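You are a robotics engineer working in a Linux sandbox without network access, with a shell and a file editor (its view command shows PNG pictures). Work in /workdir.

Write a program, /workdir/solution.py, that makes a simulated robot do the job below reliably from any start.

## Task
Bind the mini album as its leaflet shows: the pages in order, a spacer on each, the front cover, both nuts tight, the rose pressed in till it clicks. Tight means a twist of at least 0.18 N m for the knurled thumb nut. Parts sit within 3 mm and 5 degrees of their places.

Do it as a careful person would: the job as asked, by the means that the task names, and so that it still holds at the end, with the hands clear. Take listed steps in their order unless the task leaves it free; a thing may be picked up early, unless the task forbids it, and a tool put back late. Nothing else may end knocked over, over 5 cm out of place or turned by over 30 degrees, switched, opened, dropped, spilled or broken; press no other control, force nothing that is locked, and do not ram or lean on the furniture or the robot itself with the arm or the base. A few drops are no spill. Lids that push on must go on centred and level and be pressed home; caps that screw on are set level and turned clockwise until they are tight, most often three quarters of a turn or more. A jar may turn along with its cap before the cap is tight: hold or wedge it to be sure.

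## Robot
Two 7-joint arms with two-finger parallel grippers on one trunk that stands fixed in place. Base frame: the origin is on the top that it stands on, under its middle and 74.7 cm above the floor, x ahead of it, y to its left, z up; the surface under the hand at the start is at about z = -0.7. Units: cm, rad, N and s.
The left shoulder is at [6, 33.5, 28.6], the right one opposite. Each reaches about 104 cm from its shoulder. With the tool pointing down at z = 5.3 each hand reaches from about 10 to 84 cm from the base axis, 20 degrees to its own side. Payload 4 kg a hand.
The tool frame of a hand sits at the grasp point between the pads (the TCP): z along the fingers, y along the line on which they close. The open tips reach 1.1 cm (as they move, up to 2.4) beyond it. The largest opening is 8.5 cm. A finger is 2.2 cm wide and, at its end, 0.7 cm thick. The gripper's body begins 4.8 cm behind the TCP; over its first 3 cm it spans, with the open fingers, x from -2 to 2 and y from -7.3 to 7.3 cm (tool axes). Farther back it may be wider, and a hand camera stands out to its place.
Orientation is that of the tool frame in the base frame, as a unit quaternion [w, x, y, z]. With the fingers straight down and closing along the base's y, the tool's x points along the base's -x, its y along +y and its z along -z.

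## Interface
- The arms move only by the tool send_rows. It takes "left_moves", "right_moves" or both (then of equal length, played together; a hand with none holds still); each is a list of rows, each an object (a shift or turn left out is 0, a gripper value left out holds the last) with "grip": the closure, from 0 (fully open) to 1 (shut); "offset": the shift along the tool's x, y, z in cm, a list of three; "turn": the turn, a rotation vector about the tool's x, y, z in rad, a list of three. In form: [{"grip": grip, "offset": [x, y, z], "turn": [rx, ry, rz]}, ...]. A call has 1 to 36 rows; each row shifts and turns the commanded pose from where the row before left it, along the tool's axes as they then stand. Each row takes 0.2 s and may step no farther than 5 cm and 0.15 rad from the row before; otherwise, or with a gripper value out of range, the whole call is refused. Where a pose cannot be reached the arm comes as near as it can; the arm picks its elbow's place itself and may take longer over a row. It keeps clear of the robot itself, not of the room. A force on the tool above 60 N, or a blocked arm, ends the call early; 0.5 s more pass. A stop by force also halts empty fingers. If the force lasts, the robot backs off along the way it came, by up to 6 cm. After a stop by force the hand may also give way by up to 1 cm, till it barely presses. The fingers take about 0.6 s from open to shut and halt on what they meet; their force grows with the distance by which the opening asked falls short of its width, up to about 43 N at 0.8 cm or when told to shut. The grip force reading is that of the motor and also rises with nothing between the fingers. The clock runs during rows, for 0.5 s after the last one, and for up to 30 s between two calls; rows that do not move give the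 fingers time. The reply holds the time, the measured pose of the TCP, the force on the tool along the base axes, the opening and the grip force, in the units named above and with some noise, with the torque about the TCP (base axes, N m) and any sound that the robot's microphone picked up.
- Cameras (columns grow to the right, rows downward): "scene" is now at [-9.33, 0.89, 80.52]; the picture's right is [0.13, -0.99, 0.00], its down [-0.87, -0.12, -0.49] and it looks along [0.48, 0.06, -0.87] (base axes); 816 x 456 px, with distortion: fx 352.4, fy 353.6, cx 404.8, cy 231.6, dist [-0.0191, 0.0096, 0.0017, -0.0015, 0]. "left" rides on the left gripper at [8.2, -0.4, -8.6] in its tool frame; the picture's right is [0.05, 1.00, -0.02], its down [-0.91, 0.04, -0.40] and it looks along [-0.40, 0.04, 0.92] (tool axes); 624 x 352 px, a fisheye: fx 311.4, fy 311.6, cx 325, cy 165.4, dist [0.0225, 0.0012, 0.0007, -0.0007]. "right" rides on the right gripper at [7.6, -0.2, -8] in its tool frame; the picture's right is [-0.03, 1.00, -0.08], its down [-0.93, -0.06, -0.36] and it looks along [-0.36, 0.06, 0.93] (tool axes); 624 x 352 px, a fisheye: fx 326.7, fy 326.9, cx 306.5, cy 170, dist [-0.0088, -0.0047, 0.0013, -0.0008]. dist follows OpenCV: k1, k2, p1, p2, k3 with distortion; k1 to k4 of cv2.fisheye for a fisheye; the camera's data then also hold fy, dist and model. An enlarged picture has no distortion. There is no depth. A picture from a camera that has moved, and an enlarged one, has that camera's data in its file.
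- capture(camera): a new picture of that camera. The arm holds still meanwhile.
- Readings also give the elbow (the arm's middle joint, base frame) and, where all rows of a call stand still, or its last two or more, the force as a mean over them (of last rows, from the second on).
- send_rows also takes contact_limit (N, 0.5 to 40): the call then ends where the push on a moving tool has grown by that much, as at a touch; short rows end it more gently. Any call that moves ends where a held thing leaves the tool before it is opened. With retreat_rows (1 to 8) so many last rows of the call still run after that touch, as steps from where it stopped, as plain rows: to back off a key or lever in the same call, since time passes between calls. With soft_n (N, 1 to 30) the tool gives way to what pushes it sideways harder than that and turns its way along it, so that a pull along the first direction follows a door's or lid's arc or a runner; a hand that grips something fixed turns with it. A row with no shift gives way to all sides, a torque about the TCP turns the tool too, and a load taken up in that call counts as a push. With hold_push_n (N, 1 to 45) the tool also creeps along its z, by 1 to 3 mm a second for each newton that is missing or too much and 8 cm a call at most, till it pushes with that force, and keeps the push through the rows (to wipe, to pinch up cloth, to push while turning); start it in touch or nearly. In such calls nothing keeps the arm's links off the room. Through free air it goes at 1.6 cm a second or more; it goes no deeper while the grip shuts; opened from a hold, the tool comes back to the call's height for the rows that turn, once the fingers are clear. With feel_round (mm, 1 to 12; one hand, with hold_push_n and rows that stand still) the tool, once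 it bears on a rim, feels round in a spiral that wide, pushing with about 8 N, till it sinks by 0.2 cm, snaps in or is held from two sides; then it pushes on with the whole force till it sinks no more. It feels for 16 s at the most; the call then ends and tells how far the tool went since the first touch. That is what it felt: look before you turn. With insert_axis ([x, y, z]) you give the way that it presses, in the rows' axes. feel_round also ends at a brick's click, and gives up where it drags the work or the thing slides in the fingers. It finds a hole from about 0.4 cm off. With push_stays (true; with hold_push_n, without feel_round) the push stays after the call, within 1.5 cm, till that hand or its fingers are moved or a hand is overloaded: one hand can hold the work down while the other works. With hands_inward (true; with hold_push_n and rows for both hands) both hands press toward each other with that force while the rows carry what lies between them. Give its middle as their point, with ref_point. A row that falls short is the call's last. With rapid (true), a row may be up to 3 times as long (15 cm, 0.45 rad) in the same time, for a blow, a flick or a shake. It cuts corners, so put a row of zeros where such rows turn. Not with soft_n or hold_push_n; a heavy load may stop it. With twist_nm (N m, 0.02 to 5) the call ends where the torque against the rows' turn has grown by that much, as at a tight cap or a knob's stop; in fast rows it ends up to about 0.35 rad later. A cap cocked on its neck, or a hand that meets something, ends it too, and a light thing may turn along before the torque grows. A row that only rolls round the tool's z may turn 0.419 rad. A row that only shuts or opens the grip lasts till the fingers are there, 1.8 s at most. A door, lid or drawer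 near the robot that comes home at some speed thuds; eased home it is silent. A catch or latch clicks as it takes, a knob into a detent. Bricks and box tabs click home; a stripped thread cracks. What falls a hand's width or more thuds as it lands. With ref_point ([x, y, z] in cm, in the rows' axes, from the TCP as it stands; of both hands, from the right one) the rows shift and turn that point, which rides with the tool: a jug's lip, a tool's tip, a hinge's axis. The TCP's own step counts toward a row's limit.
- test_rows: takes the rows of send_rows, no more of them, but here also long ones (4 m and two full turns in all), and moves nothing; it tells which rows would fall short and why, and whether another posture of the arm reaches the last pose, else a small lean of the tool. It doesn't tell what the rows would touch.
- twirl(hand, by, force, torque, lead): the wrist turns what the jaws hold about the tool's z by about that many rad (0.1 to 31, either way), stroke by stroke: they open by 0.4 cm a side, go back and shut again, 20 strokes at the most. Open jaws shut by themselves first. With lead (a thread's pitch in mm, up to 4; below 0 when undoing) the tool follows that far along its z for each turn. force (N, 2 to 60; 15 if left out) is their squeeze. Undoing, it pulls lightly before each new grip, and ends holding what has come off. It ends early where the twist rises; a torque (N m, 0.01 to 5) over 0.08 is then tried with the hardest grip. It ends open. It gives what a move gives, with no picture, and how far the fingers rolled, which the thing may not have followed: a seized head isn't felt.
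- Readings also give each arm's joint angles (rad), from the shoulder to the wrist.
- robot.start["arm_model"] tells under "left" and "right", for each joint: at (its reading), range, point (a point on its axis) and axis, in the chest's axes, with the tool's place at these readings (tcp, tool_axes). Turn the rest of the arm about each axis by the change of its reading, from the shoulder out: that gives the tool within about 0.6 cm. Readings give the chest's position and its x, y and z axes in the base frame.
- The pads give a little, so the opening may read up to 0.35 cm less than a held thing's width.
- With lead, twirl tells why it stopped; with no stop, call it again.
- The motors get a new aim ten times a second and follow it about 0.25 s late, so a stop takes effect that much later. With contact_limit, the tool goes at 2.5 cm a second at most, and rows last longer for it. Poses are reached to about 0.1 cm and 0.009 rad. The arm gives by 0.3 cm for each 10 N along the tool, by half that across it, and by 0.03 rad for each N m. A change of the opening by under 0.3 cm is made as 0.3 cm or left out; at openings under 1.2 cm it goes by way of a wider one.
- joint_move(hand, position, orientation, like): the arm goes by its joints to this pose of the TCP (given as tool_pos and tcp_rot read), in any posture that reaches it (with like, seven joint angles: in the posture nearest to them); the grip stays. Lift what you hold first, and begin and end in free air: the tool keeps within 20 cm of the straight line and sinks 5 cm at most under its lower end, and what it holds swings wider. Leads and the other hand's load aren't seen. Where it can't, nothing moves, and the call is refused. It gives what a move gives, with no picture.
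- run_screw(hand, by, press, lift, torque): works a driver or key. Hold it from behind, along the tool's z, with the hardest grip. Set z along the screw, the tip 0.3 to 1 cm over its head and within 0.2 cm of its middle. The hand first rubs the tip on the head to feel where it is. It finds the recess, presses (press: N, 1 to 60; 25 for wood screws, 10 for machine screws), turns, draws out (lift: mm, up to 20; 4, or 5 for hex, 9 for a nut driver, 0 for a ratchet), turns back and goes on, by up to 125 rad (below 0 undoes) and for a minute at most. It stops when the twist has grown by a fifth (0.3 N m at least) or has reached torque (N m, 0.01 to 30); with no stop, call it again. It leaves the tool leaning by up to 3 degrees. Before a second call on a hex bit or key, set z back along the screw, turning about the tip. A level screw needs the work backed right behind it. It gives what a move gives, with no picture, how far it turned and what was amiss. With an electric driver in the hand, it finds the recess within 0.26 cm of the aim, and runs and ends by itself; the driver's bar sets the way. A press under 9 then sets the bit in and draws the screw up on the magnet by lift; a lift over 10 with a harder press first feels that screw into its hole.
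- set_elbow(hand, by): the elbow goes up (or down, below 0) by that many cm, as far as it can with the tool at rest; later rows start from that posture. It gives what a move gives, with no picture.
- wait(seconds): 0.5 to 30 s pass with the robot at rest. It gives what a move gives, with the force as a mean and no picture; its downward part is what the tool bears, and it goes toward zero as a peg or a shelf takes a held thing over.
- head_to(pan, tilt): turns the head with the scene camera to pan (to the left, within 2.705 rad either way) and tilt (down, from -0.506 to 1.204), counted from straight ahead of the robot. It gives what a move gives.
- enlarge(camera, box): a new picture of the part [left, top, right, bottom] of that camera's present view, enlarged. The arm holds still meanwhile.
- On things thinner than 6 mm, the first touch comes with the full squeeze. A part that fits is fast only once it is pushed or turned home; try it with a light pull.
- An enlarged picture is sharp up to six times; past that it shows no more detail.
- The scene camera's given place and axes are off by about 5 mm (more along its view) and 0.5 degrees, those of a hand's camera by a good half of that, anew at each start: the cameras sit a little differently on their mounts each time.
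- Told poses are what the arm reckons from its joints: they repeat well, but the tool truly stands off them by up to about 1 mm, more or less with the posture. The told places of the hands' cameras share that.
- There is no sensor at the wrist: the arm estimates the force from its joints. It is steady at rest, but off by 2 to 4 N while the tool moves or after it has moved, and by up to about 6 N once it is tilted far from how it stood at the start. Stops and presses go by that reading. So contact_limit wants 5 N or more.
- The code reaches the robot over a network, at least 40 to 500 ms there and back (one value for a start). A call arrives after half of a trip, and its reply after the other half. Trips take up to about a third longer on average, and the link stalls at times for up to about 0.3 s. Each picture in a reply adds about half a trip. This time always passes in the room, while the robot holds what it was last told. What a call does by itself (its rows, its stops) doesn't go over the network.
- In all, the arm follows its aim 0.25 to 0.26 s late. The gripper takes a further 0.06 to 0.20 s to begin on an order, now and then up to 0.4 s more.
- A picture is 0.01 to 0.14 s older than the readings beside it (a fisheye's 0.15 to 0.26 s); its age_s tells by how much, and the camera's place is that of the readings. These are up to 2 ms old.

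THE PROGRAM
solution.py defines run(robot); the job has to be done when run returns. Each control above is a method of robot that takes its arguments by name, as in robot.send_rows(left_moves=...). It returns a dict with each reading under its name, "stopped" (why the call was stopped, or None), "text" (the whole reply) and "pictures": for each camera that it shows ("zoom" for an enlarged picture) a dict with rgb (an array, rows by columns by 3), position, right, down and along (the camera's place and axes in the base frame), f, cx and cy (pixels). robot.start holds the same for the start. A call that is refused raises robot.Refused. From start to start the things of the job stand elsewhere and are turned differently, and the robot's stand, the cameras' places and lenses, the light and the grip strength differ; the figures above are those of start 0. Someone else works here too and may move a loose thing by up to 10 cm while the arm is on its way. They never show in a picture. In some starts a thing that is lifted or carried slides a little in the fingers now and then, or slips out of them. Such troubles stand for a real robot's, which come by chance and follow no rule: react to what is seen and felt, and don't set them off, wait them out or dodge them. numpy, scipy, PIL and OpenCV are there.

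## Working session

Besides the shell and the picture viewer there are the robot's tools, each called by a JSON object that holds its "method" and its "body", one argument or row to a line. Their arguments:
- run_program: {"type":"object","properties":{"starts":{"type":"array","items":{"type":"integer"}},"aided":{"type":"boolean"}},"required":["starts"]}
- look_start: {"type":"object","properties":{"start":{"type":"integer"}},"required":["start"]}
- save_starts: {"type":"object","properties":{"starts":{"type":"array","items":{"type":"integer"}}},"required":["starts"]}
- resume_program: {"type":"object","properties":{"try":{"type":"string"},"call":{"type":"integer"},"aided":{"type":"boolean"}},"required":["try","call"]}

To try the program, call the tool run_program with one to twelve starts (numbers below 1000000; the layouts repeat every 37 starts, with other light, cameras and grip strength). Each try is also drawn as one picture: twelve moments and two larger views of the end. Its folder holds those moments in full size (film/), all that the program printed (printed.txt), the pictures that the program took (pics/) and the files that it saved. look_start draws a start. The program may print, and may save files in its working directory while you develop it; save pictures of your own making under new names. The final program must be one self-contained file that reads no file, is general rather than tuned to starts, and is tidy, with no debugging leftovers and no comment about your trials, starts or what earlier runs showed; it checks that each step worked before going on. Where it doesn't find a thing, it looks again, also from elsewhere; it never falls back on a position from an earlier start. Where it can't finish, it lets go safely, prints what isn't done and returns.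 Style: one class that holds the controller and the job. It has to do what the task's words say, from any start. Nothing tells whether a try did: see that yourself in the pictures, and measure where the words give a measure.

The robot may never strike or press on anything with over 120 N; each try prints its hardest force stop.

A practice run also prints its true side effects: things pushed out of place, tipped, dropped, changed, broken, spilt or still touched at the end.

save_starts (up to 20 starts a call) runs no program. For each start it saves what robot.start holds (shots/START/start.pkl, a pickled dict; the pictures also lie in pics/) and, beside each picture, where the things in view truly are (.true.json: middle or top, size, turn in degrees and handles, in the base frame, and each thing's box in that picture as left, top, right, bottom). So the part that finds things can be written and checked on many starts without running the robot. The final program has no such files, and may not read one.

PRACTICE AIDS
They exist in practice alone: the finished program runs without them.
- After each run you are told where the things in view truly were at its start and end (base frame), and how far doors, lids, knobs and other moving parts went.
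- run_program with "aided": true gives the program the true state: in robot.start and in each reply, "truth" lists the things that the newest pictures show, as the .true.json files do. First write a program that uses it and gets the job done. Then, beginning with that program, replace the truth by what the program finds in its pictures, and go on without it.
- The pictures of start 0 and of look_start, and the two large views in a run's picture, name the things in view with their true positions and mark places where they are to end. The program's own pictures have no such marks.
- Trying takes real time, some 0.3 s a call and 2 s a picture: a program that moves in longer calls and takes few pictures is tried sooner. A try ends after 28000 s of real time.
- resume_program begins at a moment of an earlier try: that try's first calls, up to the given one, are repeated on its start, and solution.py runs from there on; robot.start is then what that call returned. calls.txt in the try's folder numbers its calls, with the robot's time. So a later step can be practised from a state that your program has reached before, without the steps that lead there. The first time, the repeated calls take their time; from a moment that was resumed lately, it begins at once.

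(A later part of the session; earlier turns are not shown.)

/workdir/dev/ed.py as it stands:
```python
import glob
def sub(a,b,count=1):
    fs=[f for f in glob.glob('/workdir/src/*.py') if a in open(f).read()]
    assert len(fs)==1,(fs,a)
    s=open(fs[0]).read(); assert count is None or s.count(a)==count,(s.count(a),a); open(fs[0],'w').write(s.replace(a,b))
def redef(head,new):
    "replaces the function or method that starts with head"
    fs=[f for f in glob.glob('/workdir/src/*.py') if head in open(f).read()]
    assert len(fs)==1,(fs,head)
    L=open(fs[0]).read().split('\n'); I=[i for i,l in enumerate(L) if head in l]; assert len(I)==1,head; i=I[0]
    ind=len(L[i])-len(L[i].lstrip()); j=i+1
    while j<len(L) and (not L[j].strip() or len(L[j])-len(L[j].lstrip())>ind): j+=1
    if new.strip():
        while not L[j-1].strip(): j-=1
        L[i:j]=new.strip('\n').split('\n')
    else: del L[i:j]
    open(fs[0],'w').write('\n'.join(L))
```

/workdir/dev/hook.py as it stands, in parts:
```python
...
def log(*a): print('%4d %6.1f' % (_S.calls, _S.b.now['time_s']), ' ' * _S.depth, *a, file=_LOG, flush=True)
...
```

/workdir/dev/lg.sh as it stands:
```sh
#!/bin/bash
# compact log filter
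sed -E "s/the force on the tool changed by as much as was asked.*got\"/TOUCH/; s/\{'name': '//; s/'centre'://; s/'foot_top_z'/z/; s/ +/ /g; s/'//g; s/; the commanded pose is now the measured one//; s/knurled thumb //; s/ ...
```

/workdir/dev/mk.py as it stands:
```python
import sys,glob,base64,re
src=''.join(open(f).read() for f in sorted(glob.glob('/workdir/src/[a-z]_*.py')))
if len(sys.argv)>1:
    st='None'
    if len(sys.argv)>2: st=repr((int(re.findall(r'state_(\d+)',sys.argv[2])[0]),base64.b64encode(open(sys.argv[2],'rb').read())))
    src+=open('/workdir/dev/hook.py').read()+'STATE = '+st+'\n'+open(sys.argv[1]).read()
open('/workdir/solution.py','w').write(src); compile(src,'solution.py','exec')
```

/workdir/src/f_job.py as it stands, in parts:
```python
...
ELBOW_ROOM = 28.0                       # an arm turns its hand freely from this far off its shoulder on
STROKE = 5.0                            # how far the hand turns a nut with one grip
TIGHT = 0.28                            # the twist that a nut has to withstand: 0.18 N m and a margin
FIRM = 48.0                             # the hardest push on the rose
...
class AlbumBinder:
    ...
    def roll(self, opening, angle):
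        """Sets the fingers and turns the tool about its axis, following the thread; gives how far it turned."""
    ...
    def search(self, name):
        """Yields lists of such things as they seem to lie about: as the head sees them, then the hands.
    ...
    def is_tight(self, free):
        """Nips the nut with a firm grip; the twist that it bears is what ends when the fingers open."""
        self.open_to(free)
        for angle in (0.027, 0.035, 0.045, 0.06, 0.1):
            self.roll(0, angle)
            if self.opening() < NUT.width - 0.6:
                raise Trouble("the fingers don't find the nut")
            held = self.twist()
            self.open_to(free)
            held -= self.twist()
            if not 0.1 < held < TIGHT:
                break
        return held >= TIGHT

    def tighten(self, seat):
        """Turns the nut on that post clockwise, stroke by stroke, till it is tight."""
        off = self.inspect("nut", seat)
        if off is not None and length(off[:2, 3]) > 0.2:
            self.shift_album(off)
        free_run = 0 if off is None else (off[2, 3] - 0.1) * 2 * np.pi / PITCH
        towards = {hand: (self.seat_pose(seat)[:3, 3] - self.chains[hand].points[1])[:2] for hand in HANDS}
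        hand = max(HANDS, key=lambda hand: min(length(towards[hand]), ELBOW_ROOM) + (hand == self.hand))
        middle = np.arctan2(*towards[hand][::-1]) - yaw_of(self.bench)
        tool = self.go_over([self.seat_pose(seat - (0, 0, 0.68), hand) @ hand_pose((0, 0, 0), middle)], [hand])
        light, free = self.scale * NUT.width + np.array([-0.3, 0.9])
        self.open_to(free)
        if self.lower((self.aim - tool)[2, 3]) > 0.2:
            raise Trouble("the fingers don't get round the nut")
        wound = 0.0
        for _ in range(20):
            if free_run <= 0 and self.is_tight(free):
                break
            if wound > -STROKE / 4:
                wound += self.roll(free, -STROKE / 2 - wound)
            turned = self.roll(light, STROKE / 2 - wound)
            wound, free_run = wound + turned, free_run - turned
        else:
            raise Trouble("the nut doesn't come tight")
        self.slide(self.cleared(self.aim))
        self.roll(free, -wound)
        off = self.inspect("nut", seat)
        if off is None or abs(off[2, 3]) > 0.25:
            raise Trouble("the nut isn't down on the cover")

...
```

```bash
cd /workdir && python3 - <<'E'
import glob,re
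for r in sorted(glob.glob('runs/025*')):
    cur=None; out={}
    for l in open(r+'/log.txt'):
        if 'checkpoint' in l: cur=l.split('checkpoint')[1].split()[0]
        m=re.search(r'roll ([\d.]+) ([-\d.]+) -> ([-\d.]+) q7 ([-\d.]+) q3 ([-\d.]+).*room ([-\d.]+)',l)
        if m and abs(float(m[2]))>3:
            out.setdefault((cur,float(m[2])>0),[]).append((float(m[6]),float(m[4]),float(m[5]),float(m[3])-float(m[2])))
    alb=[l for l in open(r+'/log.txt') if ' album [' in l][0].split('album')[1].split(']')[0]
    print(r[-3:],alb,{k:(len(v),min(v)[:3], round(max(abs(x[3]) for x in v),2)) for k,v in out.items()})
E
```

```text
112  [ 29.48 -20.51   0.5  {('12', True): (8, (2.8, -1.65, 1.0), 0.0), ('12', False): (7, (4.3, 1.37, -1.29), 0.0), ('14', True): (8, (-0.1, -1.41, 1.36), 0.0), ('14', False): (7, (4.4, 1.41, -1.32), 0.0)}
113  [34.11  5.81  0.5  {('12', True): (10, (4.3, 1.4, -1.34), 0.0), ('12', False): (9, (-4.0, -1.4, 1.41), 0.0), ('14', True): (10, (4.3, 1.53, -1.25), 0.0), ('14', False): (9, (1.3, -1.5, 1.35), 0.0)}
115  [29.04 -3.39  0.5  {('12', True): (9, (-11.8, -1.52, 1.27), 0.0), ('12', False): (8, (4.3, 1.56, -1.2), 0.0), ('14', True): (9, (-7.8, -1.59, 1.25), 0.0), ('14', False): (8, (4.4, 1.59, -1.25), 0.0)}
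117  [34.17  4.33  0.5  {('12', True): (9, (4.3, 1.4, -1.31), 0.0), ('12', False): (8, (-4.9, -1.42, 1.32), 0.0), ('14', True): (9, (-2.3, -1.72, 1.25), 0.0), ('14', False): (8, (4.3, 1.76, -1.18), 0.0)}
118  [29.04 14.89  0.5  {('12', True): (10, (-7.9, -1.85, 1.16), 0.0), ('12', False): (9, (4.3, 1.86, -1.17), 0.0), ('14', True): (10, (4.3, 1.33, -1.39), 0.0), ('14', False): (9, (4.3, -1.62, 1.09), 0.0)}
119  [29.15 10.66  0.5  {('12', True): (13, (-9.2, -1.84, 1.06), 0.0), ('12', False): (12, (4.4, 1.66, -1.19), 0.0), ('14', True): (9, (4.3, 1.37, -1.32), 0.0), ('14', False): (8, (4.1, -1.57, 1.1), 0.0), ('15', True): (5, (-9.4, -1.88, 1.01), 0.0), ('15', False): (4, (4.4, 1.72, -1.16), 0.0)}
120  [30.29 17.5   0.5  {('12', True): (9, (-8.1, -1.9, 1.22), 0.0), ('12', False): (8, (4.4, 1.74, -1.14), 0.0), ('14', True): (7, (-3.2, -1.94, 1.16), 0.0), ('14', False): (6, (4.4, 1.94, -1.16), 0.0)}
121  [28.15 16.84  0.5  {('12', True): (9, (-8.1, -1.86, 1.16), 0.0), ('12', False): (8, (4.4, 1.85, -1.2), 0.0), ('14', True): (10, (4.3, 1.28, -1.41), 0.0), ('14', False): (9, (4.3, -1.96, 0.68), 0.0)}
122  [32.66  0.19  0.5  {('12', True): (8, (-11.4, -1.62, 1.24), 0.0), ('12', False): (7, (4.4, 1.61, -1.2), 0.0), ('14', True): (8, (-5.1, -1.74, 1.15), 0.0), ('14', False): (7, (4.3, 1.67, -1.2), 0.0)}
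123  [28.9  17.03  0.5  {('12', True): (8, (-8.8, -1.82, 1.21), 0.0), ('12', False): (7, (4.4, 1.89, -1.01), 0.0), ('14', True): (8, (-4.9, -1.92, 1.18), 0.0), ('14', False): (7, (4.4, 1.94, -1.07), 0.0)}
```

```bash
cd /workdir && grep -h -E "roll 0.0|is_tight|checkpoint.*nut|inspect nut" runs/025*119*/log.txt | dev/lg.sh 190 | head -60
```

```text
 434 649.2 ==== checkpoint 11 setting on the first nut 08:52:59 cpu 40
 469 701.1 inspect nut [-0. -0. 0.05] [-0. 0. -0.] [(album, [29.1, 11.7, 6.1], -85.0, [5.3, 6.9], 2), (knurl, [25.3, 16.6, 7.0], 13.0, [6.4, 7.5], 0)]
 469 701.1 ==== checkpoint 12 tightening the first nut 08:54:43 cpu 45
 472 703.5 inspect nut [-0.01 -0.01 0.59] [-0.001 0. -0. ] [(album, [29.1, 11.7, 6.1], -85.0, [5.3, 6.9], 2), (knurl, [25.3, 16.6, 7.0], 13.0, [6.4, 7.5], 0)]
 494 798.5 roll 0.0 0.03 -> 0.03 q7 -1.78 q3 1.19 w 2.31 81.4 F [-1.2, -1.1, -0.4] Tz 0.07 tips [-3.29 -0.03 5.74] room -8.2
 495 799.7 is_tight False -0.03
 499 812.5 roll 0.0 0.03 -> 0.03 q7 -1.87 q3 1.09 w 2.37 82.0 F [1.7, -1.5, 1.1] Tz 0.04 tips [-3.26 0.03 5.74] room -8.7
 500 813.6 is_tight False -0.04
 504 826.3 roll 0.0 0.03 -> 0.03 q7 -1.90 q3 1.07 w 2.37 81.3 F [0.6, -1.1, 1.1] Tz 0.01 tips [-3.22 0.01 5.76] room -9.0
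 505 827.4 is_tight False -0.02
 509 839.9 roll 0.0 0.03 -> 0.03 q7 -1.90 q3 1.13 w 2.37 82.0 F [-0.2, -0.6, 1.2] Tz -0.26 tips [-3.28 0.02 5.77] room -8.4
 510 841.0 is_tight False -0.27
 514 853.4 roll 0.0 0.03 -> 0.03 q7 -1.91 q3 1.16 w 2.31 81.6 F [0.6, 0.5, 1.5] Tz 0.1 tips [-3.24 -0.01 5.76] room -7.8
 515 854.7 is_tight False 0.03
 519 867.2 roll 0.0 0.03 -> 0.03 q7 -1.95 q3 1.11 w 2.31 81.6 F [-0.7, -2.0, 1.7] Tz 0.14 tips [-3.25 -0.01 5.76] room -8.5
 521 870.3 roll 0.0 0.04 -> 0.04 q7 -1.98 q3 1.12 w 2.27 81.6 F [0.6, 0.5, 0.6] Tz 0.38 tips [-3.24 0.01 5.75] room -8.5
 522 871.4 is_tight True -0.07
 527 877.9 inspect nut [-0.01 0.04 -0.03] [0. -0.002 0. ] [(album, [29.0, 11.7, 6.2], -86.0, [5.4, 6.9], 2), (knurl, [25.4, 16.7, 6.4], -157.0, [5.8, 6.9], 0)]
 527 877.9 ==== checkpoint 13 setting on the second nut 09:11:17 cpu 46
 560 926.1 inspect nut [0.01 0.01 0.01] [-0.001 0.001 -0. ] [(album, [29.0, 11.7, 6.2], -86.0, [5.4, 6.9], 1), (knurl, [25.3, 16.7, 6.4], -157.0, [5.8, 6.9], 0), (knurl, [31.9, 17.1, 7.0], -
 560 926.1 ==== checkpoint 14 tightening the second nut 09:13:18 cpu 51
 563 928.5 inspect nut [0.01 0.01 0.56] [-0.002 0.001 -0. ] [(album, [29.0, 11.7, 6.2], -86.0, [5.4, 6.9], 1), (knurl, [25.3, 16.7, 6.4], -157.0, [5.8, 6.9], 0), (knurl, [31.9, 17.1, 7.0], -
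 584 1017.4 roll 0.0 0.03 -> 0.03 q7 1.39 q3 -1.32 w 2.31 82.0 F [-0.2, 1.2, 0.0] Tz 0.1 tips [3.26 0.02 5.76] room 4.3
 585 1018.5 is_tight False 0.05
 589 1030.8 roll 0.0 0.03 -> 0.03 q7 1.44 q3 -1.29 w 2.31 81.9 F [-1.3, 0.3, 2.4] Tz 0.26 tips [3.25 0.02 5.88] room 4.4
 591 1033.4 roll 0.0 0.04 -> 0.04 q7 1.46 q3 -1.29 w 2.31 81.7 F [-0.3, 0.6, -0.3] Tz 0.66 tips [3.26 0.02 5.78] room 4.4
 592 1034.7 is_tight True 0.04
 597 1041.0 inspect nut [0.04 0. 0. ] [0.001 0. -0. ] [(album, [29.0, 11.7, 6.1], -86.0, [5.5, 6.7], 0), (knurl, [25.4, 16.7, 6.4], -157.0, [5.8, 6.9], 0), (knurl, [31.9, 17.1, 6.4], 73.0, [
 597 1041.0 ==== checkpoint 15 trying the first nut again 09:26:32 cpu 51
 605 1056.9 inspect nut [-0.02 0.07 -0.06] [-0.001 0. -0. ] [(album, [29.0, 11.7, 6.1], -86.0, [5.5, 6.7], 0), (knurl, [25.4, 16.7, 6.4], -157.0, [5.8, 6.9], 0), (knurl, [31.9, 17.1, 6.4], 7
 611 1071.9 roll 0.0 0.03 -> 0.03 q7 -0.03 q3 -0.02 w 2.41 81.9 F [0.5, -1.6, 1.4] Tz 0.1 tips [-3.27 -0.02 5.84] room 4.4
 612 1073.0 is_tight False 0.01
 616 1083.6 roll 0.0 0.03 -> 0.03 q7 -1.90 q3 1.01 w 2.37 81.9 F [0.7, -0.5, 1.6] Tz -0.18 tips [-3.23 0.04 5.73] room -9.3
 617 1084.7 is_tight False -0.26
 621 1097.2 roll 0.0 0.03 -> 0.03 q7 -1.83 q3 1.24 w 2.37 81.5 F [-0.7, -0.8, 1.6] Tz -0.09 tips [-3.26 0.03 5.79] room -8.7
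 622 1098.3 is_tight False -0.11
 626 1111.8 roll 0.0 0.03 -> 0.03 q7 -1.88 q3 1.19 w 2.37 81.7 F [-0.2, 1.0, 1.6] Tz -0.2 tips [-3.23 0.03 5.79] room -8.1
 627 1112.9 is_tight False -0.2
 631 1125.7 roll 0.0 0.03 -> 0.03 q7 -1.96 q3 1.05 w 2.31 81.6 F [0.2, -0.8, 1.6] Tz -0.04 tips [-3.26 0.01 5.79] room -9.1
 632 1127.4 is_tight False -0.14
 636 1140.1 roll 0.0 0.03 -> 0.03 q7 -1.91 q3 1.22 w 2.31 81.4 F [0.4, 0.2, 1.8] Tz 0.03 tips [-3.24 0.05 5.77] room -8.6
 638 1142.7 roll 0.0 0.04 -> 0.04 q7 -1.94 q3 1.23 w 2.27 82.0 F [1.4, -1.4, 1.3] Tz 0.22 tips [-3.23 0.06 5.77] room -8.6
 639 1143.8 is_tight True -0.26
 644 1151.6 inspect nut [0.02 0.03 -0.03] [-0. -0.001 0. ] [(album, [29.1, 11.7, 6.1], -86.0, [5.5, 6.7], 0), (knurl, [25.4, 16.7, 6.4], -157.0, [5.8, 6.9], 0), (knurl, [31.9, 17.1, 6.4], 73
 644 1151.6 ==== checkpoint 16 trying the second nut again 09:38:26 cpu 52
 651 1161.2 inspect nut [0.03 0.01 -0.05] [-0. 0. -0.] [(album, [29.1, 11.7, 6.1], -86.0, [5.5, 6.7], 0), (knurl, [25.4, 16.7, 6.4], -157.0, [5.8, 6.9], 0), (knurl, [31.9, 17.1, 6.4], 73.0, 
 656 1170.3 roll 0.0 0.03 -> 0.03 q7 -0.01 q3 -0.00 w 2.41 81.5 F [1.1, -1.3, 1.9] Tz 0.63 tips [3.28 0.01 5.8 ] room 4.4
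 657 1171.4 is_tight True -0.07
 662 1176.1 inspect nut [0.03 0.02 -0.03] [-0. 0. -0.] [(album, [29.1, 11.7, 6.1], -86.0, [5.5, 6.7], 0), (knurl, [25.4, 16.7, 6.4], -157.0, [5.8, 6.9], 0), (knurl, [31.9, 17.1, 6.4], 73.0, 
```

```bash
cd /workdir && cp -r src dev/src_bak5 && python3 - <<'E'
exec(open('dev/ed.py').read())
sub("STROKE = 5.0                            # how far the hand turns a nut with one grip\n",
    "STROKES = {\"left\": (-1.6, 2.5), \"right\": (-2.5, 1.6)}   # a hand's turn with one grip, short where its elbow swings in\n")
sub("for angle in (0.027, 0.035, 0.045, 0.06, 0.1):","for angle in (0.02, 0.027, 0.035, 0.045, 0.06, 0.1):")
sub("            if not 0.1 < held < TIGHT:\n","            if held >= TIGHT or held < 0.1 and angle > 0.03:\n")
sub("""        wound = 0.0
        for _ in range(20):""","""        wound, (begin, end) = 0.0, STROKES[hand]
        for _ in range(24):""")
sub("""            if wound > -STROKE / 4:
                wound += self.roll(free, -STROKE / 2 - wound)
            turned = self.roll(light, STROKE / 2 - wound)
""","""            if wound > begin / 2:
                wound += self.roll(free, begin - wound)
            turned = self.roll(light, end - wound)
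""")
E
awk 'length>120' src/*.py; python3 dev/mk.py dev/full.py
```

```text
(no output)
```

{"method": "run_program", "body": {
  "starts": [125,126,127,128,129,130,131,132,133,134,135,136],
  "aided": true
}}

```text
start 125: the program ran to its end; ended at 1066 s after 637 calls; force stops 0; side effects: none; picture: runs/028_start125/film.png
truly, at the start (base frame, cm): red album page middle [24.4, 27.4, 1.3], turned -79.0 degrees; spine spacer middle [51.5, -32.5, 0.5], turned 100.0 degrees; orange album page middle [40.8, 13.9, 1.3], turned -79.0 degrees; spine spacer middle [53.4, -38.7, 0.5], turned 108.0 degrees; green album page middle [48.2, -23.1, 1.3], turned -79.0 degrees; spine spacer middle [54.1, -45.0, 0.5], turned -83.0 degrees; blue album page middle [37.7, 30.0, 1.3], turned -79.0 degrees; spine spacer middle [37.1, -37.2, 0.5], turned 101.0 degrees; purple album page middle [27.5, 11.3, 1.4], turned -79.0 degrees; spine spacer middle [37.0, -44.3, 0.5], turned 106.0 degrees; album front cover middle [34.9, -25.8, 1.4], turned -79.0 degrees; knurled thumb nut middle [40.6, -47.4, 0.6], turned -111.0 degrees; knurled thumb nut middle [36.5, -49.6, 0.6], turned -139.0 degrees; resin rose middle [46.0, 2.6, 1.0], turned -79.0 degrees; album leaflet middle [59.1, 23.4, 11.6], turned -80.0 degrees; light box leaflet middle [68.3, -22.9, 11.6], turned -79.0 degrees
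truly, at the end (base frame, cm): red album page middle [36.0, -6.3, 0.9], turned -79.0 degrees; spine spacer middle [34.9, -1.0, 2.0], turned -79.0 degrees; orange album page middle [35.9, -6.3, 1.9], turned -79.0 degrees; spine spacer middle [34.9, -1.0, 4.1], turned -79.0 degrees; green album page middle [36.0, -6.3, 3.0], turned -79.0 degrees; spine spacer middle [34.9, -1.0, 5.2], turned 100.0 degrees; blue album page middle [36.0, -6.3, 4.0], turned -79.0 degrees; spine spacer middle [34.9, -1.0, 1.0], turned 101.0 degrees; purple album page middle [36.0, -6.3, 5.0], turned -80.0 degrees; spine spacer middle [34.9, -1.0, 3.1], turned 101.0 degrees; album front cover middle [35.9, -6.4, 6.2], turned -79.0 degrees; knurled thumb nut middle [31.6, -1.6, 6.5], turned -51.0 degrees; knurled thumb nut middle [38.3, -0.3, 6.5], turned 11.0 degrees; resin rose middle [35.4, -7.8, 7.1], turned -77.0 degrees
Trying again: the spacer is no longer where it was.

start 126: the program ran to its end; ended at 1202 s after 679 calls; force stops 0; side effects: none; picture: runs/028_start126/film.png
truly, at the start (base frame, cm): red album page middle [23.5, 48.6, 1.6], turned -89.0 degrees; spine spacer middle [37.6, -17.0, 0.8], turned -96.0 degrees; orange album page middle [36.9, 32.7, 1.6], turned -89.0 degrees; spine spacer middle [37.0, -21.5, 0.8], turned 98.0 degrees; green album page middle [37.3, -4.1, 1.6], turned -89.0 degrees; spine spacer middle [36.6, -28.0, 0.8], turned 71.0 degrees; blue album page middle [36.8, 48.8, 1.6], turned -89.0 degrees; spine spacer middle [25.7, -14.1, 0.8], turned 100.0 degrees; purple album page middle [23.7, 32.6, 1.6], turned -89.0 degrees; spine spacer middle [25.1, -19.5, 0.8], turned 85.0 degrees; album front cover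 middle [25.6, -3.3, 1.7], turned -91.0 degrees; knurled thumb nut middle [29.1, -24.8, 0.9], turned -87.0 degrees; knurled thumb nut middle [22.9, -26.0, 0.9], turned 29.0 degrees; resin rose middle [39.9, 20.9, 1.2], turned -89.0 degrees; album leaflet middle [56.6, 39.0, 13.7], turned -88.0 degrees; light box leaflet middle [57.3, -8.0, 13.7], turned -89.0 degrees
truly, at the end (base frame, cm): red album page middle [28.7, 14.3, 1.2], turned -90.0 degrees; spine spacer middle [28.6, 19.5, 2.2], turned -89.0 degrees; orange album page middle [28.7, 14.2, 2.1], turned -89.0 degrees; spine spacer middle [28.7, 19.5, 4.2], turned 90.0 degrees; green album page middle [28.7, 14.1, 3.2], turned -90.0 degrees; spine spacer middle [28.7, 19.4, 5.3], turned 90.0 degrees; blue album page middle [28.7, 14.2, 4.2], turned -90.0 degrees; spine spacer middle [28.6, 19.5, 1.2], turned 91.0 degrees; purple album page middle [28.6, 14.1, 5.2], turned -90.0 degrees; spine spacer middle [28.6, 19.4, 3.2], turned 90.0 degrees; album front cover middle [28.6, 14.2, 6.3], turned -90.0 degrees; knurled thumb nut middle [25.3, 19.5, 6.6], turned 82.0 degrees; knurled thumb nut middle [31.9, 19.5, 6.6], turned -72.0 degrees; resin rose middle [27.9, 12.8, 7.1], turned -90.0 degrees

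start 127: the program ran to its end; ended at 1106 s after 649 calls; force stops 0; side effects: none; picture: runs/028_start127/film.png
truly, at the start (base frame, cm): red album page middle [24.0, 44.6, 1.1], turned -88.0 degrees; spine spacer middle [39.7, -21.0, 0.3], turned 92.0 degrees; orange album page middle [38.1, 28.6, 1.1], turned -88.0 degrees; spine spacer middle [38.1, -25.1, 0.3], turned 85.0 degrees; green album page middle [39.3, -9.3, 1.1], turned -88.0 degrees; spine spacer middle [37.7, -31.9, 0.3], turned -79.0 degrees; blue album page middle [37.6, 45.1, 1.1], turned -88.0 degrees; spine spacer middle [27.6, -19.3, 0.3], turned 94.0 degrees; purple album page middle [24.5, 28.1, 1.1], turned -88.0 degrees; spine spacer middle [25.6, -28.0, 0.3], turned 86.0 degrees; album front cover middle [25.7, -9.8, 1.2], turned -88.0 degrees; knurled thumb nut middle [26.9, -32.3, 0.4], turned -31.0 degrees; knurled thumb nut middle [21.6, -33.4, 0.4], turned 21.0 degrees; resin rose middle [41.4, 16.5, 0.8], turned -88.0 degrees; album leaflet middle [57.7, 32.7, 11.5], turned -88.0 degrees; light box leaflet middle [59.2, -12.3, 11.5], turned -88.0 degrees
truly, at the end (base frame, cm): red album page middle [30.0, 9.3, 0.7], turned -88.0 degrees; spine spacer middle [29.9, 14.7, 1.8], turned -88.0 degrees; orange album page middle [30.0, 9.3, 1.7], turned -88.0 degrees; spine spacer middle [29.9, 14.7, 2.9], turned 92.0 degrees; green album page middle [30.0, 9.3, 2.8], turned -88.0 degrees; spine spacer middle [29.9, 14.7, 5.0], turned -88.0 degrees; blue album page middle [30.1, 9.3, 3.8], turned -88.0 degrees; spine spacer middle [29.8, 14.7, 0.8], turned 92.0 degrees; purple album page middle [30.0, 9.2, 4.8], turned -88.0 degrees; spine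 spacer middle [29.8, 14.7, 3.9], turned 91.0 degrees; album front cover middle [30.0, 9.3, 6.0], turned -89.0 degrees; knurled thumb nut middle [26.4, 14.7, 6.3], turned 56.0 degrees; knurled thumb nut middle [33.2, 14.8, 6.3], turned 108.0 degrees; resin rose middle [29.3, 7.9, 6.9], turned -92.0 degrees
Trying again: the spacer is no longer where it was.

start 128: the program ran to its end; ended at 1059 s after 654 calls; force stops 0; side effects: none; picture: runs/028_start128/film.png
truly, at the start (base frame, cm): red album page middle [32.2, 45.5, 1.4], turned -95.0 degrees; spine spacer middle [40.6, -20.9, 0.5], turned 89.0 degrees; orange album page middle [44.0, 28.0, 1.4], turned -95.0 degrees; spine spacer middle [38.4, -26.1, 0.5], turned 73.0 degrees; green album page middle [40.6, -9.1, 1.4], turned -95.0 degrees; spine spacer middle [37.3, -30.7, 0.5], turned 71.0 degrees; blue album page middle [45.5, 44.3, 1.4], turned -95.0 degrees; spine spacer middle [27.9, -17.6, 0.5], turned -100.0 degrees; purple album page middle [30.7, 29.3, 1.4], turned -95.0 degrees; spine spacer middle [25.7, -24.6, 0.5], turned 85.0 degrees; album front cover middle [27.5, -5.5, 1.5], turned -100.0 degrees; knurled thumb nut middle [28.2, -28.9, 0.7], turned 55.0 degrees; knurled thumb nut middle [23.2, -28.4, 0.7], turned -149.0 degrees; resin rose middle [45.8, 15.9, 1.0], turned -95.0 degrees; light box leaflet middle [60.0, -14.8, 13.2], turned -95.0 degrees; album leaflet middle [64.1, 30.0, 13.2], turned -95.0 degrees
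truly, at the end (base frame, cm): red album page middle [33.7, 10.2, 0.9], turned -95.0 degrees; spine spacer middle [34.2, 15.5, 2.1], turned 84.0 degrees; orange album page middle [33.7, 10.2, 1.9], turned -96.0 degrees; spine spacer middle [34.3, 15.5, 4.1], turned 84.0 degrees; green album page middle [33.8, 10.2, 3.0], turned -96.0 degrees; spine spacer middle [34.3, 15.5, 5.1], turned 84.0 degrees; blue album page middle [33.8, 10.2, 4.0], turned -96.0 degrees; spine spacer middle [34.3, 15.5, 1.0], turned -95.0 degrees; purple album page middle [33.7, 10.2, 5.0], turned -96.0 degrees; spine spacer middle [34.2, 15.6, 3.1], turned 84.0 degrees; album front cover middle [33.8, 10.1, 6.2], turned -96.0 degrees; knurled thumb nut middle [30.9, 15.9, 6.5], turned -122.0 degrees; knurled thumb nut middle [37.6, 15.2, 6.5], turned 34.0 degrees; resin rose middle [32.9, 8.9, 7.0], turned -101.0 degrees

start 129: the program ran to its end; ended at 1017 s after 649 calls; force stops 0; side effects: none; picture: runs/028_start129/film.png
truly, at the start (base frame, cm): red album page middle [22.3, 48.2, 1.3], turned -88.0 degrees; spine spacer middle [38.5, -13.6, 0.5], turned 79.0 degrees; orange album page middle [35.9, 32.7, 1.3], turned -88.0 degrees; spine spacer middle [38.1, -21.0, 0.5], turned 81.0 degrees; green album page middle [36.9, -4.0, 1.3], turned -88.0 degrees; spine spacer middle [36.9, -26.5, 0.5], turned 74.0 degrees; blue album page middle [35.4, 48.6, 1.3], turned -88.0 degrees; spine spacer middle [23.7, -16.9, 0.5], turned 89.0 degrees; purple album page middle [22.7, 32.3, 1.3], turned -88.0 degrees; spine spacer middle [23.8, -21.7, 0.5], turned 97.0 degrees; album front cover middle [23.8, -4.3, 1.4], turned -88.0 degrees; knurled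 thumb nut middle [26.2, -28.1, 0.6], turned 82.0 degrees; knurled thumb nut middle [19.0, -26.8, 0.6], turned -179.0 degrees; resin rose middle [39.0, 21.0, 1.0], turned -88.0 degrees; album leaflet middle [55.8, 37.4, 13.4], turned -88.0 degrees; light box leaflet middle [57.0, -7.6, 13.4], turned -88.0 degrees
truly, at the end (base frame, cm): red album page middle [27.9, 14.1, 0.9], turned -89.0 degrees; spine spacer middle [27.9, 19.3, 1.0], turned 91.0 degrees; orange album page middle [28.0, 14.1, 1.9], turned -89.0 degrees; spine spacer middle [27.9, 19.3, 4.0], turned 91.0 degrees; green album page middle [27.9, 14.2, 2.8], turned -89.0 degrees; blue album page middle [27.9, 14.1, 3.9], turned -89.0 degrees; purple album page middle [28.0, 14.1, 4.9], turned -89.0 degrees; album front cover middle [28.0, 14.1, 6.0], turned -89.0 degrees; knurled thumb nut middle [24.5, 19.3, 6.3], turned 150.0 degrees; knurled thumb nut middle [31.1, 19.5, 6.3], turned -21.0 degrees; resin rose middle [27.2, 12.7, 6.8], turned -93.0 degrees

start 130: the program ran to its end; ended at 1181 s after 633 calls; force stops 0; side effects: none; picture: runs/028_start130/film.png
truly, at the start (base frame, cm): red album page middle [34.1, 40.5, 1.6], turned -100.0 degrees; spine spacer middle [38.2, -23.8, 0.8], turned 63.0 degrees; orange album page middle [44.2, 22.8, 1.6], turned -100.0 degrees; spine spacer middle [33.9, -29.3, 0.8], turned 87.0 degrees; green album page middle [38.1, -12.9, 1.6], turned -100.0 degrees; spine spacer middle [33.8, -34.2, 0.8], turned 92.0 degrees; blue album page middle [46.9, 38.3, 1.6], turned -100.0 degrees; spine spacer middle [23.4, -21.7, 0.8], turned 80.0 degrees; purple album page middle [31.4, 25.0, 1.6], turned -100.0 degrees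; spine spacer middle [22.5, -26.7, 0.8], turned 85.0 degrees; album front cover middle [25.2, -10.7, 1.7], turned -100.0 degrees; knurled thumb nut middle [23.7, -30.6, 1.0], turned -31.0 degrees; knurled thumb nut middle [16.4, -29.6, 1.0], turned 108.0 degrees; resin rose middle [45.0, 10.9, 1.3], turned -100.0 degrees; light box leaflet middle [57.1, -20.7, 12.3], turned -100.0 degrees; album back cover middle [32.9, 6.3, 3.8], turned -100.0 degrees
truly, at the end (base frame, cm): red album page middle [32.9, 6.3, 1.2], turned -100.0 degrees; spine spacer middle [33.8, 11.4, 1.3], turned 80.0 degrees; orange album page middle [32.9, 6.3, 2.2], turned -100.0 degrees; spine spacer middle [33.8, 11.4, 4.3], turned 80.0 degrees; green album page middle [32.9, 6.3, 3.2], turned -100.0 degrees; spine spacer middle [33.8, 11.4, 5.3], turned 80.0 degrees; blue album page middle [32.9, 6.3, 4.2], turned -100.0 degrees; spine spacer middle [33.8, 11.4, 2.3], turned 80.0 degrees; purple album page middle [32.9, 6.3, 5.2], turned -100.0 degrees; spine spacer middle [33.8, 11.4, 3.3], turned 80.0 degrees; album front cover middle [32.9, 6.3, 6.2], turned -100.0 degrees; knurled thumb nut middle [30.6, 12.0, 6.5], turned -28.0 degrees; knurled thumb nut middle [37.0, 10.8, 6.5], turned 111.0 degrees; resin rose middle [31.9, 5.1, 7.1], turned -105.0 degrees

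start 131: the program ran to its end; ended at 1208 s after 634 calls; force stops 0; side effects: none; picture: runs/028_start131/film.png
truly, at the start (base frame, cm): red album page middle [36.8, 37.1, 2.0], turned -101.0 degrees; spine spacer middle [38.7, -29.7, 1.1], turned 78.0 degrees; orange album page middle [47.0, 18.3, 2.0], turned -101.0 degrees; spine spacer middle [37.3, -36.5, 1.1], turned 64.0 degrees; green album page middle [39.9, -19.0, 2.0], turned -101.0 degrees; spine spacer middle [32.9, -40.7, 1.1], turned 73.0 degrees; blue album page middle [50.2, 34.6, 2.0], turned -101.0 degrees; spine spacer middle [23.9, -28.9, 1.1], turned 89.0 degrees; purple album page middle [33.7, 20.9, 2.0], turned -101.0 degrees; spine spacer middle [24.3, -33.8, 1.1], turned 76.0 degrees; album front cover middle [26.9, -15.1, 2.1], turned -96.0 degrees; knurled thumb nut middle [22.6, -38.1, 1.3], turned 167.0 degrees; knurled thumb nut middle [19.0, -37.8, 1.3], turned 26.0 degrees; resin rose middle [47.6, 5.8, 1.6], turned -101.0 degrees; light box leaflet middle [58.7, -26.1, 12.4], turned -101.0 degrees; album back cover middle [34.9, 1.3, 4.2], turned -101.0 degrees
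truly, at the end (base frame, cm): red album page middle [34.9, 1.3, 1.5], turned -101.0 degrees; spine spacer middle [36.0, 6.7, 1.6], turned 79.0 degrees; orange album page middle [34.9, 1.3, 2.6], turned -101.0 degrees; spine spacer middle [36.0, 6.6, 4.7], turned 79.0 degrees; green album page middle [35.0, 1.2, 3.6], turned -101.0 degrees; spine spacer middle [36.0, 6.6, 5.8], turned 79.0 degrees; blue album page middle [34.9, 1.3, 4.6], turned -101.0 degrees; spine spacer middle [36.0, 6.6, 2.7], turned 79.0 degrees; purple album page middle [34.9, 1.2, 5.7], turned -101.0 degrees; spine spacer middle [35.9, 6.6, 3.7], turned 79.0 degrees; album front cover middle [34.9, 1.2, 6.8], turned -101.0 degrees; knurled thumb nut middle [39.3, 6.0, 7.1], turned -176.0 degrees; knurled thumb nut middle [32.6, 7.3, 7.1], turned 134.0 degrees; resin rose middle [33.9, 0.0, 7.7], turned -106.0 degrees
Trying again: the spacer is no longer where it was.

start 132: the program ran to its end; ended at 1048 s after 657 calls; force stops 0; side effects: none; picture: runs/028_start132/film.png
truly, at the start (base frame, cm): red album page middle [18.0, 47.3, 1.5], turned -81.0 degrees; spine spacer middle [39.8, -12.2, 0.7], turned -81.0 degrees; orange album page middle [33.3, 33.5, 1.5], turned -81.0 degrees; spine spacer middle [41.5, -18.5, 0.7], turned 89.0 degrees; green album page middle [38.7, -2.6, 1.5], turned -81.0 degrees; spine spacer middle [42.8, -23.9, 0.7], turned 104.0 degrees; blue album page middle [30.9, 49.2, 1.5], turned -81.0 degrees; spine spacer middle [25.5, -16.3, 0.7], turned 98.0 degrees; purple album page middle [20.3, 31.5, 1.5], turned -81.0 degrees; spine spacer middle [27.7, -21.4, 0.7], turned -87.0 degrees; album front cover middle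 [26.4, -5.1, 1.6], turned -82.0 degrees; knurled thumb nut middle [34.9, -26.1, 0.8], turned 163.0 degrees; knurled thumb nut middle [23.5, -26.3, 0.8], turned -70.0 degrees; resin rose middle [37.8, 22.3, 1.2], turned -81.0 degrees; album leaflet middle [52.5, 42.9, 13.5], turned -81.0 degrees; light box leaflet middle [59.1, -3.9, 13.5], turned -81.0 degrees
truly, at the end (base frame, cm): red album page middle [27.7, 14.1, 1.1], turned -82.0 degrees; spine spacer middle [27.0, 19.4, 1.2], turned -82.0 degrees; orange album page middle [27.8, 14.2, 2.0], turned -82.0 degrees; spine spacer middle [27.0, 19.3, 4.1], turned 98.0 degrees; green album page middle [27.7, 14.2, 3.1], turned -82.0 degrees; spine spacer middle [27.0, 19.3, 5.1], turned -82.0 degrees; blue album page middle [27.8, 14.1, 4.1], turned -82.0 degrees; spine spacer middle [27.0, 19.4, 2.2], turned 98.0 degrees; purple album page middle [27.8, 14.2, 5.0], turned -82.0 degrees; album front cover middle [27.7, 14.1, 6.1], turned -82.0 degrees; knurled thumb nut middle [23.7, 18.9, 6.5], turned -71.0 degrees; knurled thumb nut middle [30.2, 19.8, 6.5], turned -34.0 degrees; resin rose middle [27.2, 12.7, 7.0], turned -83.0 degrees

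start 133: the program ran to its end; ended at 1108 s after 626 calls; force stops 0; side effects: none; picture: runs/028_start133/film.png
truly, at the start (base frame, cm): red album page middle [29.9, 44.9, 1.3], turned -93.0 degrees; spine spacer middle [39.3, -19.4, 0.5], turned 81.0 degrees; orange album page middle [42.5, 27.7, 1.3], turned -93.0 degrees; spine spacer middle [39.0, -25.7, 0.5], turned -103.0 degrees; green album page middle [40.3, -10.0, 1.3], turned -93.0 degrees; spine spacer middle [37.3, -31.8, 0.5], turned 110.0 degrees; blue album page middle [43.4, 44.1, 1.3], turned -93.0 degrees; spine spacer middle [27.3, -20.7, 0.5], turned -81.0 degrees; purple album page middle [28.9, 28.5, 1.3], turned -93.0 degrees; spine spacer middle [25.8, -26.1, 0.5], turned 87.0 degrees; album front cover middle [27.8, -9.4, 1.4], turned -98.0 degrees; knurled thumb nut middle [29.3, -33.4, 0.6], turned -167.0 degrees; knurled thumb nut middle [20.9, -30.6, 0.6], turned -95.0 degrees; resin rose middle [44.7, 15.4, 1.0], turned -93.0 degrees; album leaflet middle [61.9, 31.7, 11.7], turned -94.0 degrees; light box leaflet middle [59.8, -14.8, 11.7], turned -93.0 degrees
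truly, at the end (base frame, cm): red album page middle [32.7, 9.4, 0.9], turned -93.0 degrees; spine spacer middle [33.1, 14.8, 1.0], turned 87.0 degrees; orange album page middle [32.8, 9.3, 1.9], turned -94.0 degrees; spine spacer middle [33.1, 14.7, 4.1], turned -94.0 degrees; green album page middle [32.7, 9.3, 2.9], turned -94.0 degrees; spine spacer middle [33.0, 14.7, 5.1], turned 86.0 degrees; blue album page middle [32.7, 9.3, 4.0], turned -94.0 degrees; spine spacer middle [33.0, 14.8, 2.0], turned -94.0 degrees; purple album page middle [32.7, 9.3, 5.0], turned -94.0 degrees; spine spacer middle [33.0, 14.7, 3.1], turned 86.0 degrees; album front cover middle [32.7, 9.3, 6.2], turned -94.0 degrees; knurled thumb nut middle [36.4, 14.5, 6.5], turned -141.0 degrees; knurled thumb nut middle [29.7, 15.0, 6.5], turned -70.0 degrees; resin rose middle [31.9, 8.0, 7.0], turned -98.0 degrees

start 134: the program ran to its end; ended at 1073 s after 639 calls; force stops 0; side effects: none; picture: runs/028_start134/film.png
truly, at the start (base frame, cm): red album page middle [26.3, 31.8, 1.1], turned -84.0 degrees; spine spacer middle [46.3, -31.9, 0.3], turned -95.0 degrees; orange album page middle [41.0, 17.2, 1.1], turned -84.0 degrees; spine spacer middle [46.3, -36.8, 0.3], turned 103.0 degrees; green album page middle [44.6, -19.3, 1.1], turned -84.0 degrees; spine spacer middle [47.6, -40.5, 0.3], turned -70.0 degrees; blue album page middle [39.4, 33.1, 1.1], turned -84.0 degrees; spine spacer middle [31.8, -32.3, 0.3], turned 95.0 degrees; purple album page middle [27.9, 15.9, 1.1], turned -84.0 degrees; spine spacer middle [34.1, -37.5, 0.3], turned 104.0 degrees; album front cover middle [31.7, -19.6, 1.2], turned -81.0 degrees; knurled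 thumb nut middle [36.4, -40.6, 0.4], turned 85.0 degrees; knurled thumb nut middle [26.9, -45.1, 0.4], turned 107.0 degrees; resin rose middle [45.0, 5.8, 0.8], turned -84.0 degrees; album work board middle [36.2, -1.7, -0.1], turned -84.0 degrees; album back cover middle [34.4, -1.9, 3.3], turned -84.0 degrees
truly, at the end (base frame, cm): red album page middle [34.4, -1.9, 0.7], turned -85.0 degrees; spine spacer middle [33.9, 3.4, 1.8], turned 95.0 degrees; orange album page middle [34.4, -1.9, 1.7], turned -85.0 degrees; spine spacer middle [33.9, 3.4, 3.8], turned -85.0 degrees; green album page middle [34.4, -1.9, 2.7], turned -85.0 degrees; spine spacer middle [33.9, 3.3, 4.8], turned 95.0 degrees; blue album page middle [34.4, -1.9, 3.7], turned -85.0 degrees; spine spacer middle [33.9, 3.3, 0.8], turned 95.0 degrees; purple album page middle [34.4, -1.9, 4.7], turned -85.0 degrees; spine spacer middle [33.9, 3.3, 2.8], turned 95.0 degrees; album front cover middle [34.4, -1.9, 5.8], turned -85.0 degrees; knurled thumb nut middle [30.6, 3.1, 6.1], turned -109.0 degrees; knurled thumb nut middle [37.2, 3.7, 6.1], turned -87.0 degrees; resin rose middle [33.8, -3.3, 6.7], turned -87.0 degrees

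start 135: the program ran to its end; ended at 1120 s after 646 calls; force stops 0; side effects: none; picture: runs/028_start135/film.png
truly, at the start (base frame, cm): red album page middle [25.9, 43.3, 1.0], turned -87.0 degrees; spine spacer middle [40.8, -19.3, 0.2], turned 96.0 degrees; orange album page middle [39.9, 27.8, 1.0], turned -87.0 degrees; spine spacer middle [41.4, -26.5, 0.2], turned 82.0 degrees; green album page middle [41.6, -9.1, 1.0], turned -87.0 degrees; spine spacer middle [44.2, -30.7, 0.2], turned -103.0 degrees; blue album page middle [39.1, 43.9, 1.0], turned -87.0 degrees; spine spacer middle [28.8, -21.6, 0.2], turned 96.0 degrees; purple album page middle [26.6, 27.2, 1.0], turned -87.0 degrees; spine spacer middle [29.1, -26.3, 0.2], turned 93.0 degrees; album front cover middle [28.6, -8.6, 1.1], turned -89.0 degrees; knurled thumb nut middle [32.9, -30.7, 0.3], turned -126.0 degrees; knurled thumb nut middle [26.4, -32.8, 0.3], turned -95.0 degrees; resin rose middle [43.3, 16.1, 0.7], turned -87.0 degrees; album leaflet middle [59.6, 35.7, 12.4], turned -88.0 degrees; light box leaflet middle [61.7, -12.2, 12.4], turned -87.0 degrees
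truly, at the end (base frame, cm): red album page middle [32.3, 8.9, 0.6], turned -87.0 degrees; spine spacer middle [32.1, 14.2, 0.7], turned 92.0 degrees; orange album page middle [32.2, 8.9, 1.6], turned -87.0 degrees; green album page middle [32.3, 8.9, 2.6], turned -88.0 degrees; blue album page middle [32.3, 8.9, 3.6], turned -88.0 degrees; purple album page middle [32.2, 8.9, 4.6], turned -88.0 degrees; album front cover middle [32.3, 8.8, 5.7], turned -88.0 degrees; knurled thumb nut middle [28.7, 14.1, 6.0], turned 129.0 degrees; knurled thumb nut middle [35.3, 14.3, 6.0], turned 160.0 degrees; resin rose middle [31.6, 7.5, 6.6], turned -92.0 degrees

start 136: the program ran to its end; ended at 1128 s after 659 calls; force stops 0; side effects: none; picture: runs/028_start136/film.png
truly, at the start (base frame, cm): red album page middle [22.2, 31.3, 1.4], turned -80.0 degrees; spine spacer middle [47.0, -30.6, 0.5], turned 99.0 degrees; orange album page middle [38.0, 18.0, 1.4], turned -80.0 degrees; spine spacer middle [47.6, -35.1, 0.5], turned 104.0 degrees; green album page middle [44.5, -17.8, 1.4], turned -80.0 degrees; spine spacer middle [48.4, -39.9, 0.5], turned 115.0 degrees; blue album page middle [35.1, 33.7, 1.4], turned -80.0 degrees; spine spacer middle [33.5, -32.1, 0.5], turned 99.0 degrees; purple album page middle [25.1, 15.7, 1.4], turned -80.0 degrees; spine spacer middle [33.2, -36.8, 0.5], turned 93.0 degrees; album front cover middle [31.9, -19.6, 1.5], turned -81.0 degrees; knurled thumb nut middle [39.6, -39.9, 0.7], turned 44.0 degrees; knurled thumb nut middle [33.0, -41.0, 0.7], turned 61.0 degrees; resin rose middle [42.8, 7.1, 1.0], turned -80.0 degrees; album work board middle [34.8, -1.1, 0.1], turned -80.0 degrees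; album back cover middle [33.0, -1.4, 3.5], turned -80.0 degrees
truly, at the end (base frame, cm): red album page middle [33.0, -1.4, 0.9], turned -80.0 degrees; spine spacer middle [32.0, 3.7, 3.0], turned -80.0 degrees; orange album page middle [33.1, -1.4, 1.9], turned -80.0 degrees; spine spacer middle [32.0, 3.7, 4.0], turned -80.0 degrees; green album page middle [33.0, -1.4, 2.9], turned -80.0 degrees; spine spacer middle [32.0, 3.7, 5.0], turned 100.0 degrees; blue album page middle [33.0, -1.4, 3.9], turned -80.0 degrees; spine spacer middle [32.0, 3.7, 1.0], turned 100.0 degrees; purple album page middle [33.0, -1.4, 4.9], turned -80.0 degrees; spine spacer middle [32.1, 3.7, 2.0], turned 100.0 degrees; album front cover middle [33.0, -1.4, 6.0], turned -80.0 degrees; knurled thumb nut middle [28.8, 3.2, 6.3], turned 58.0 degrees; knurled thumb nut middle [35.3, 4.3, 6.3], turned 75.0 degrees; resin rose middle [32.5, -2.9, 6.9], turned -85.0 degrees
```

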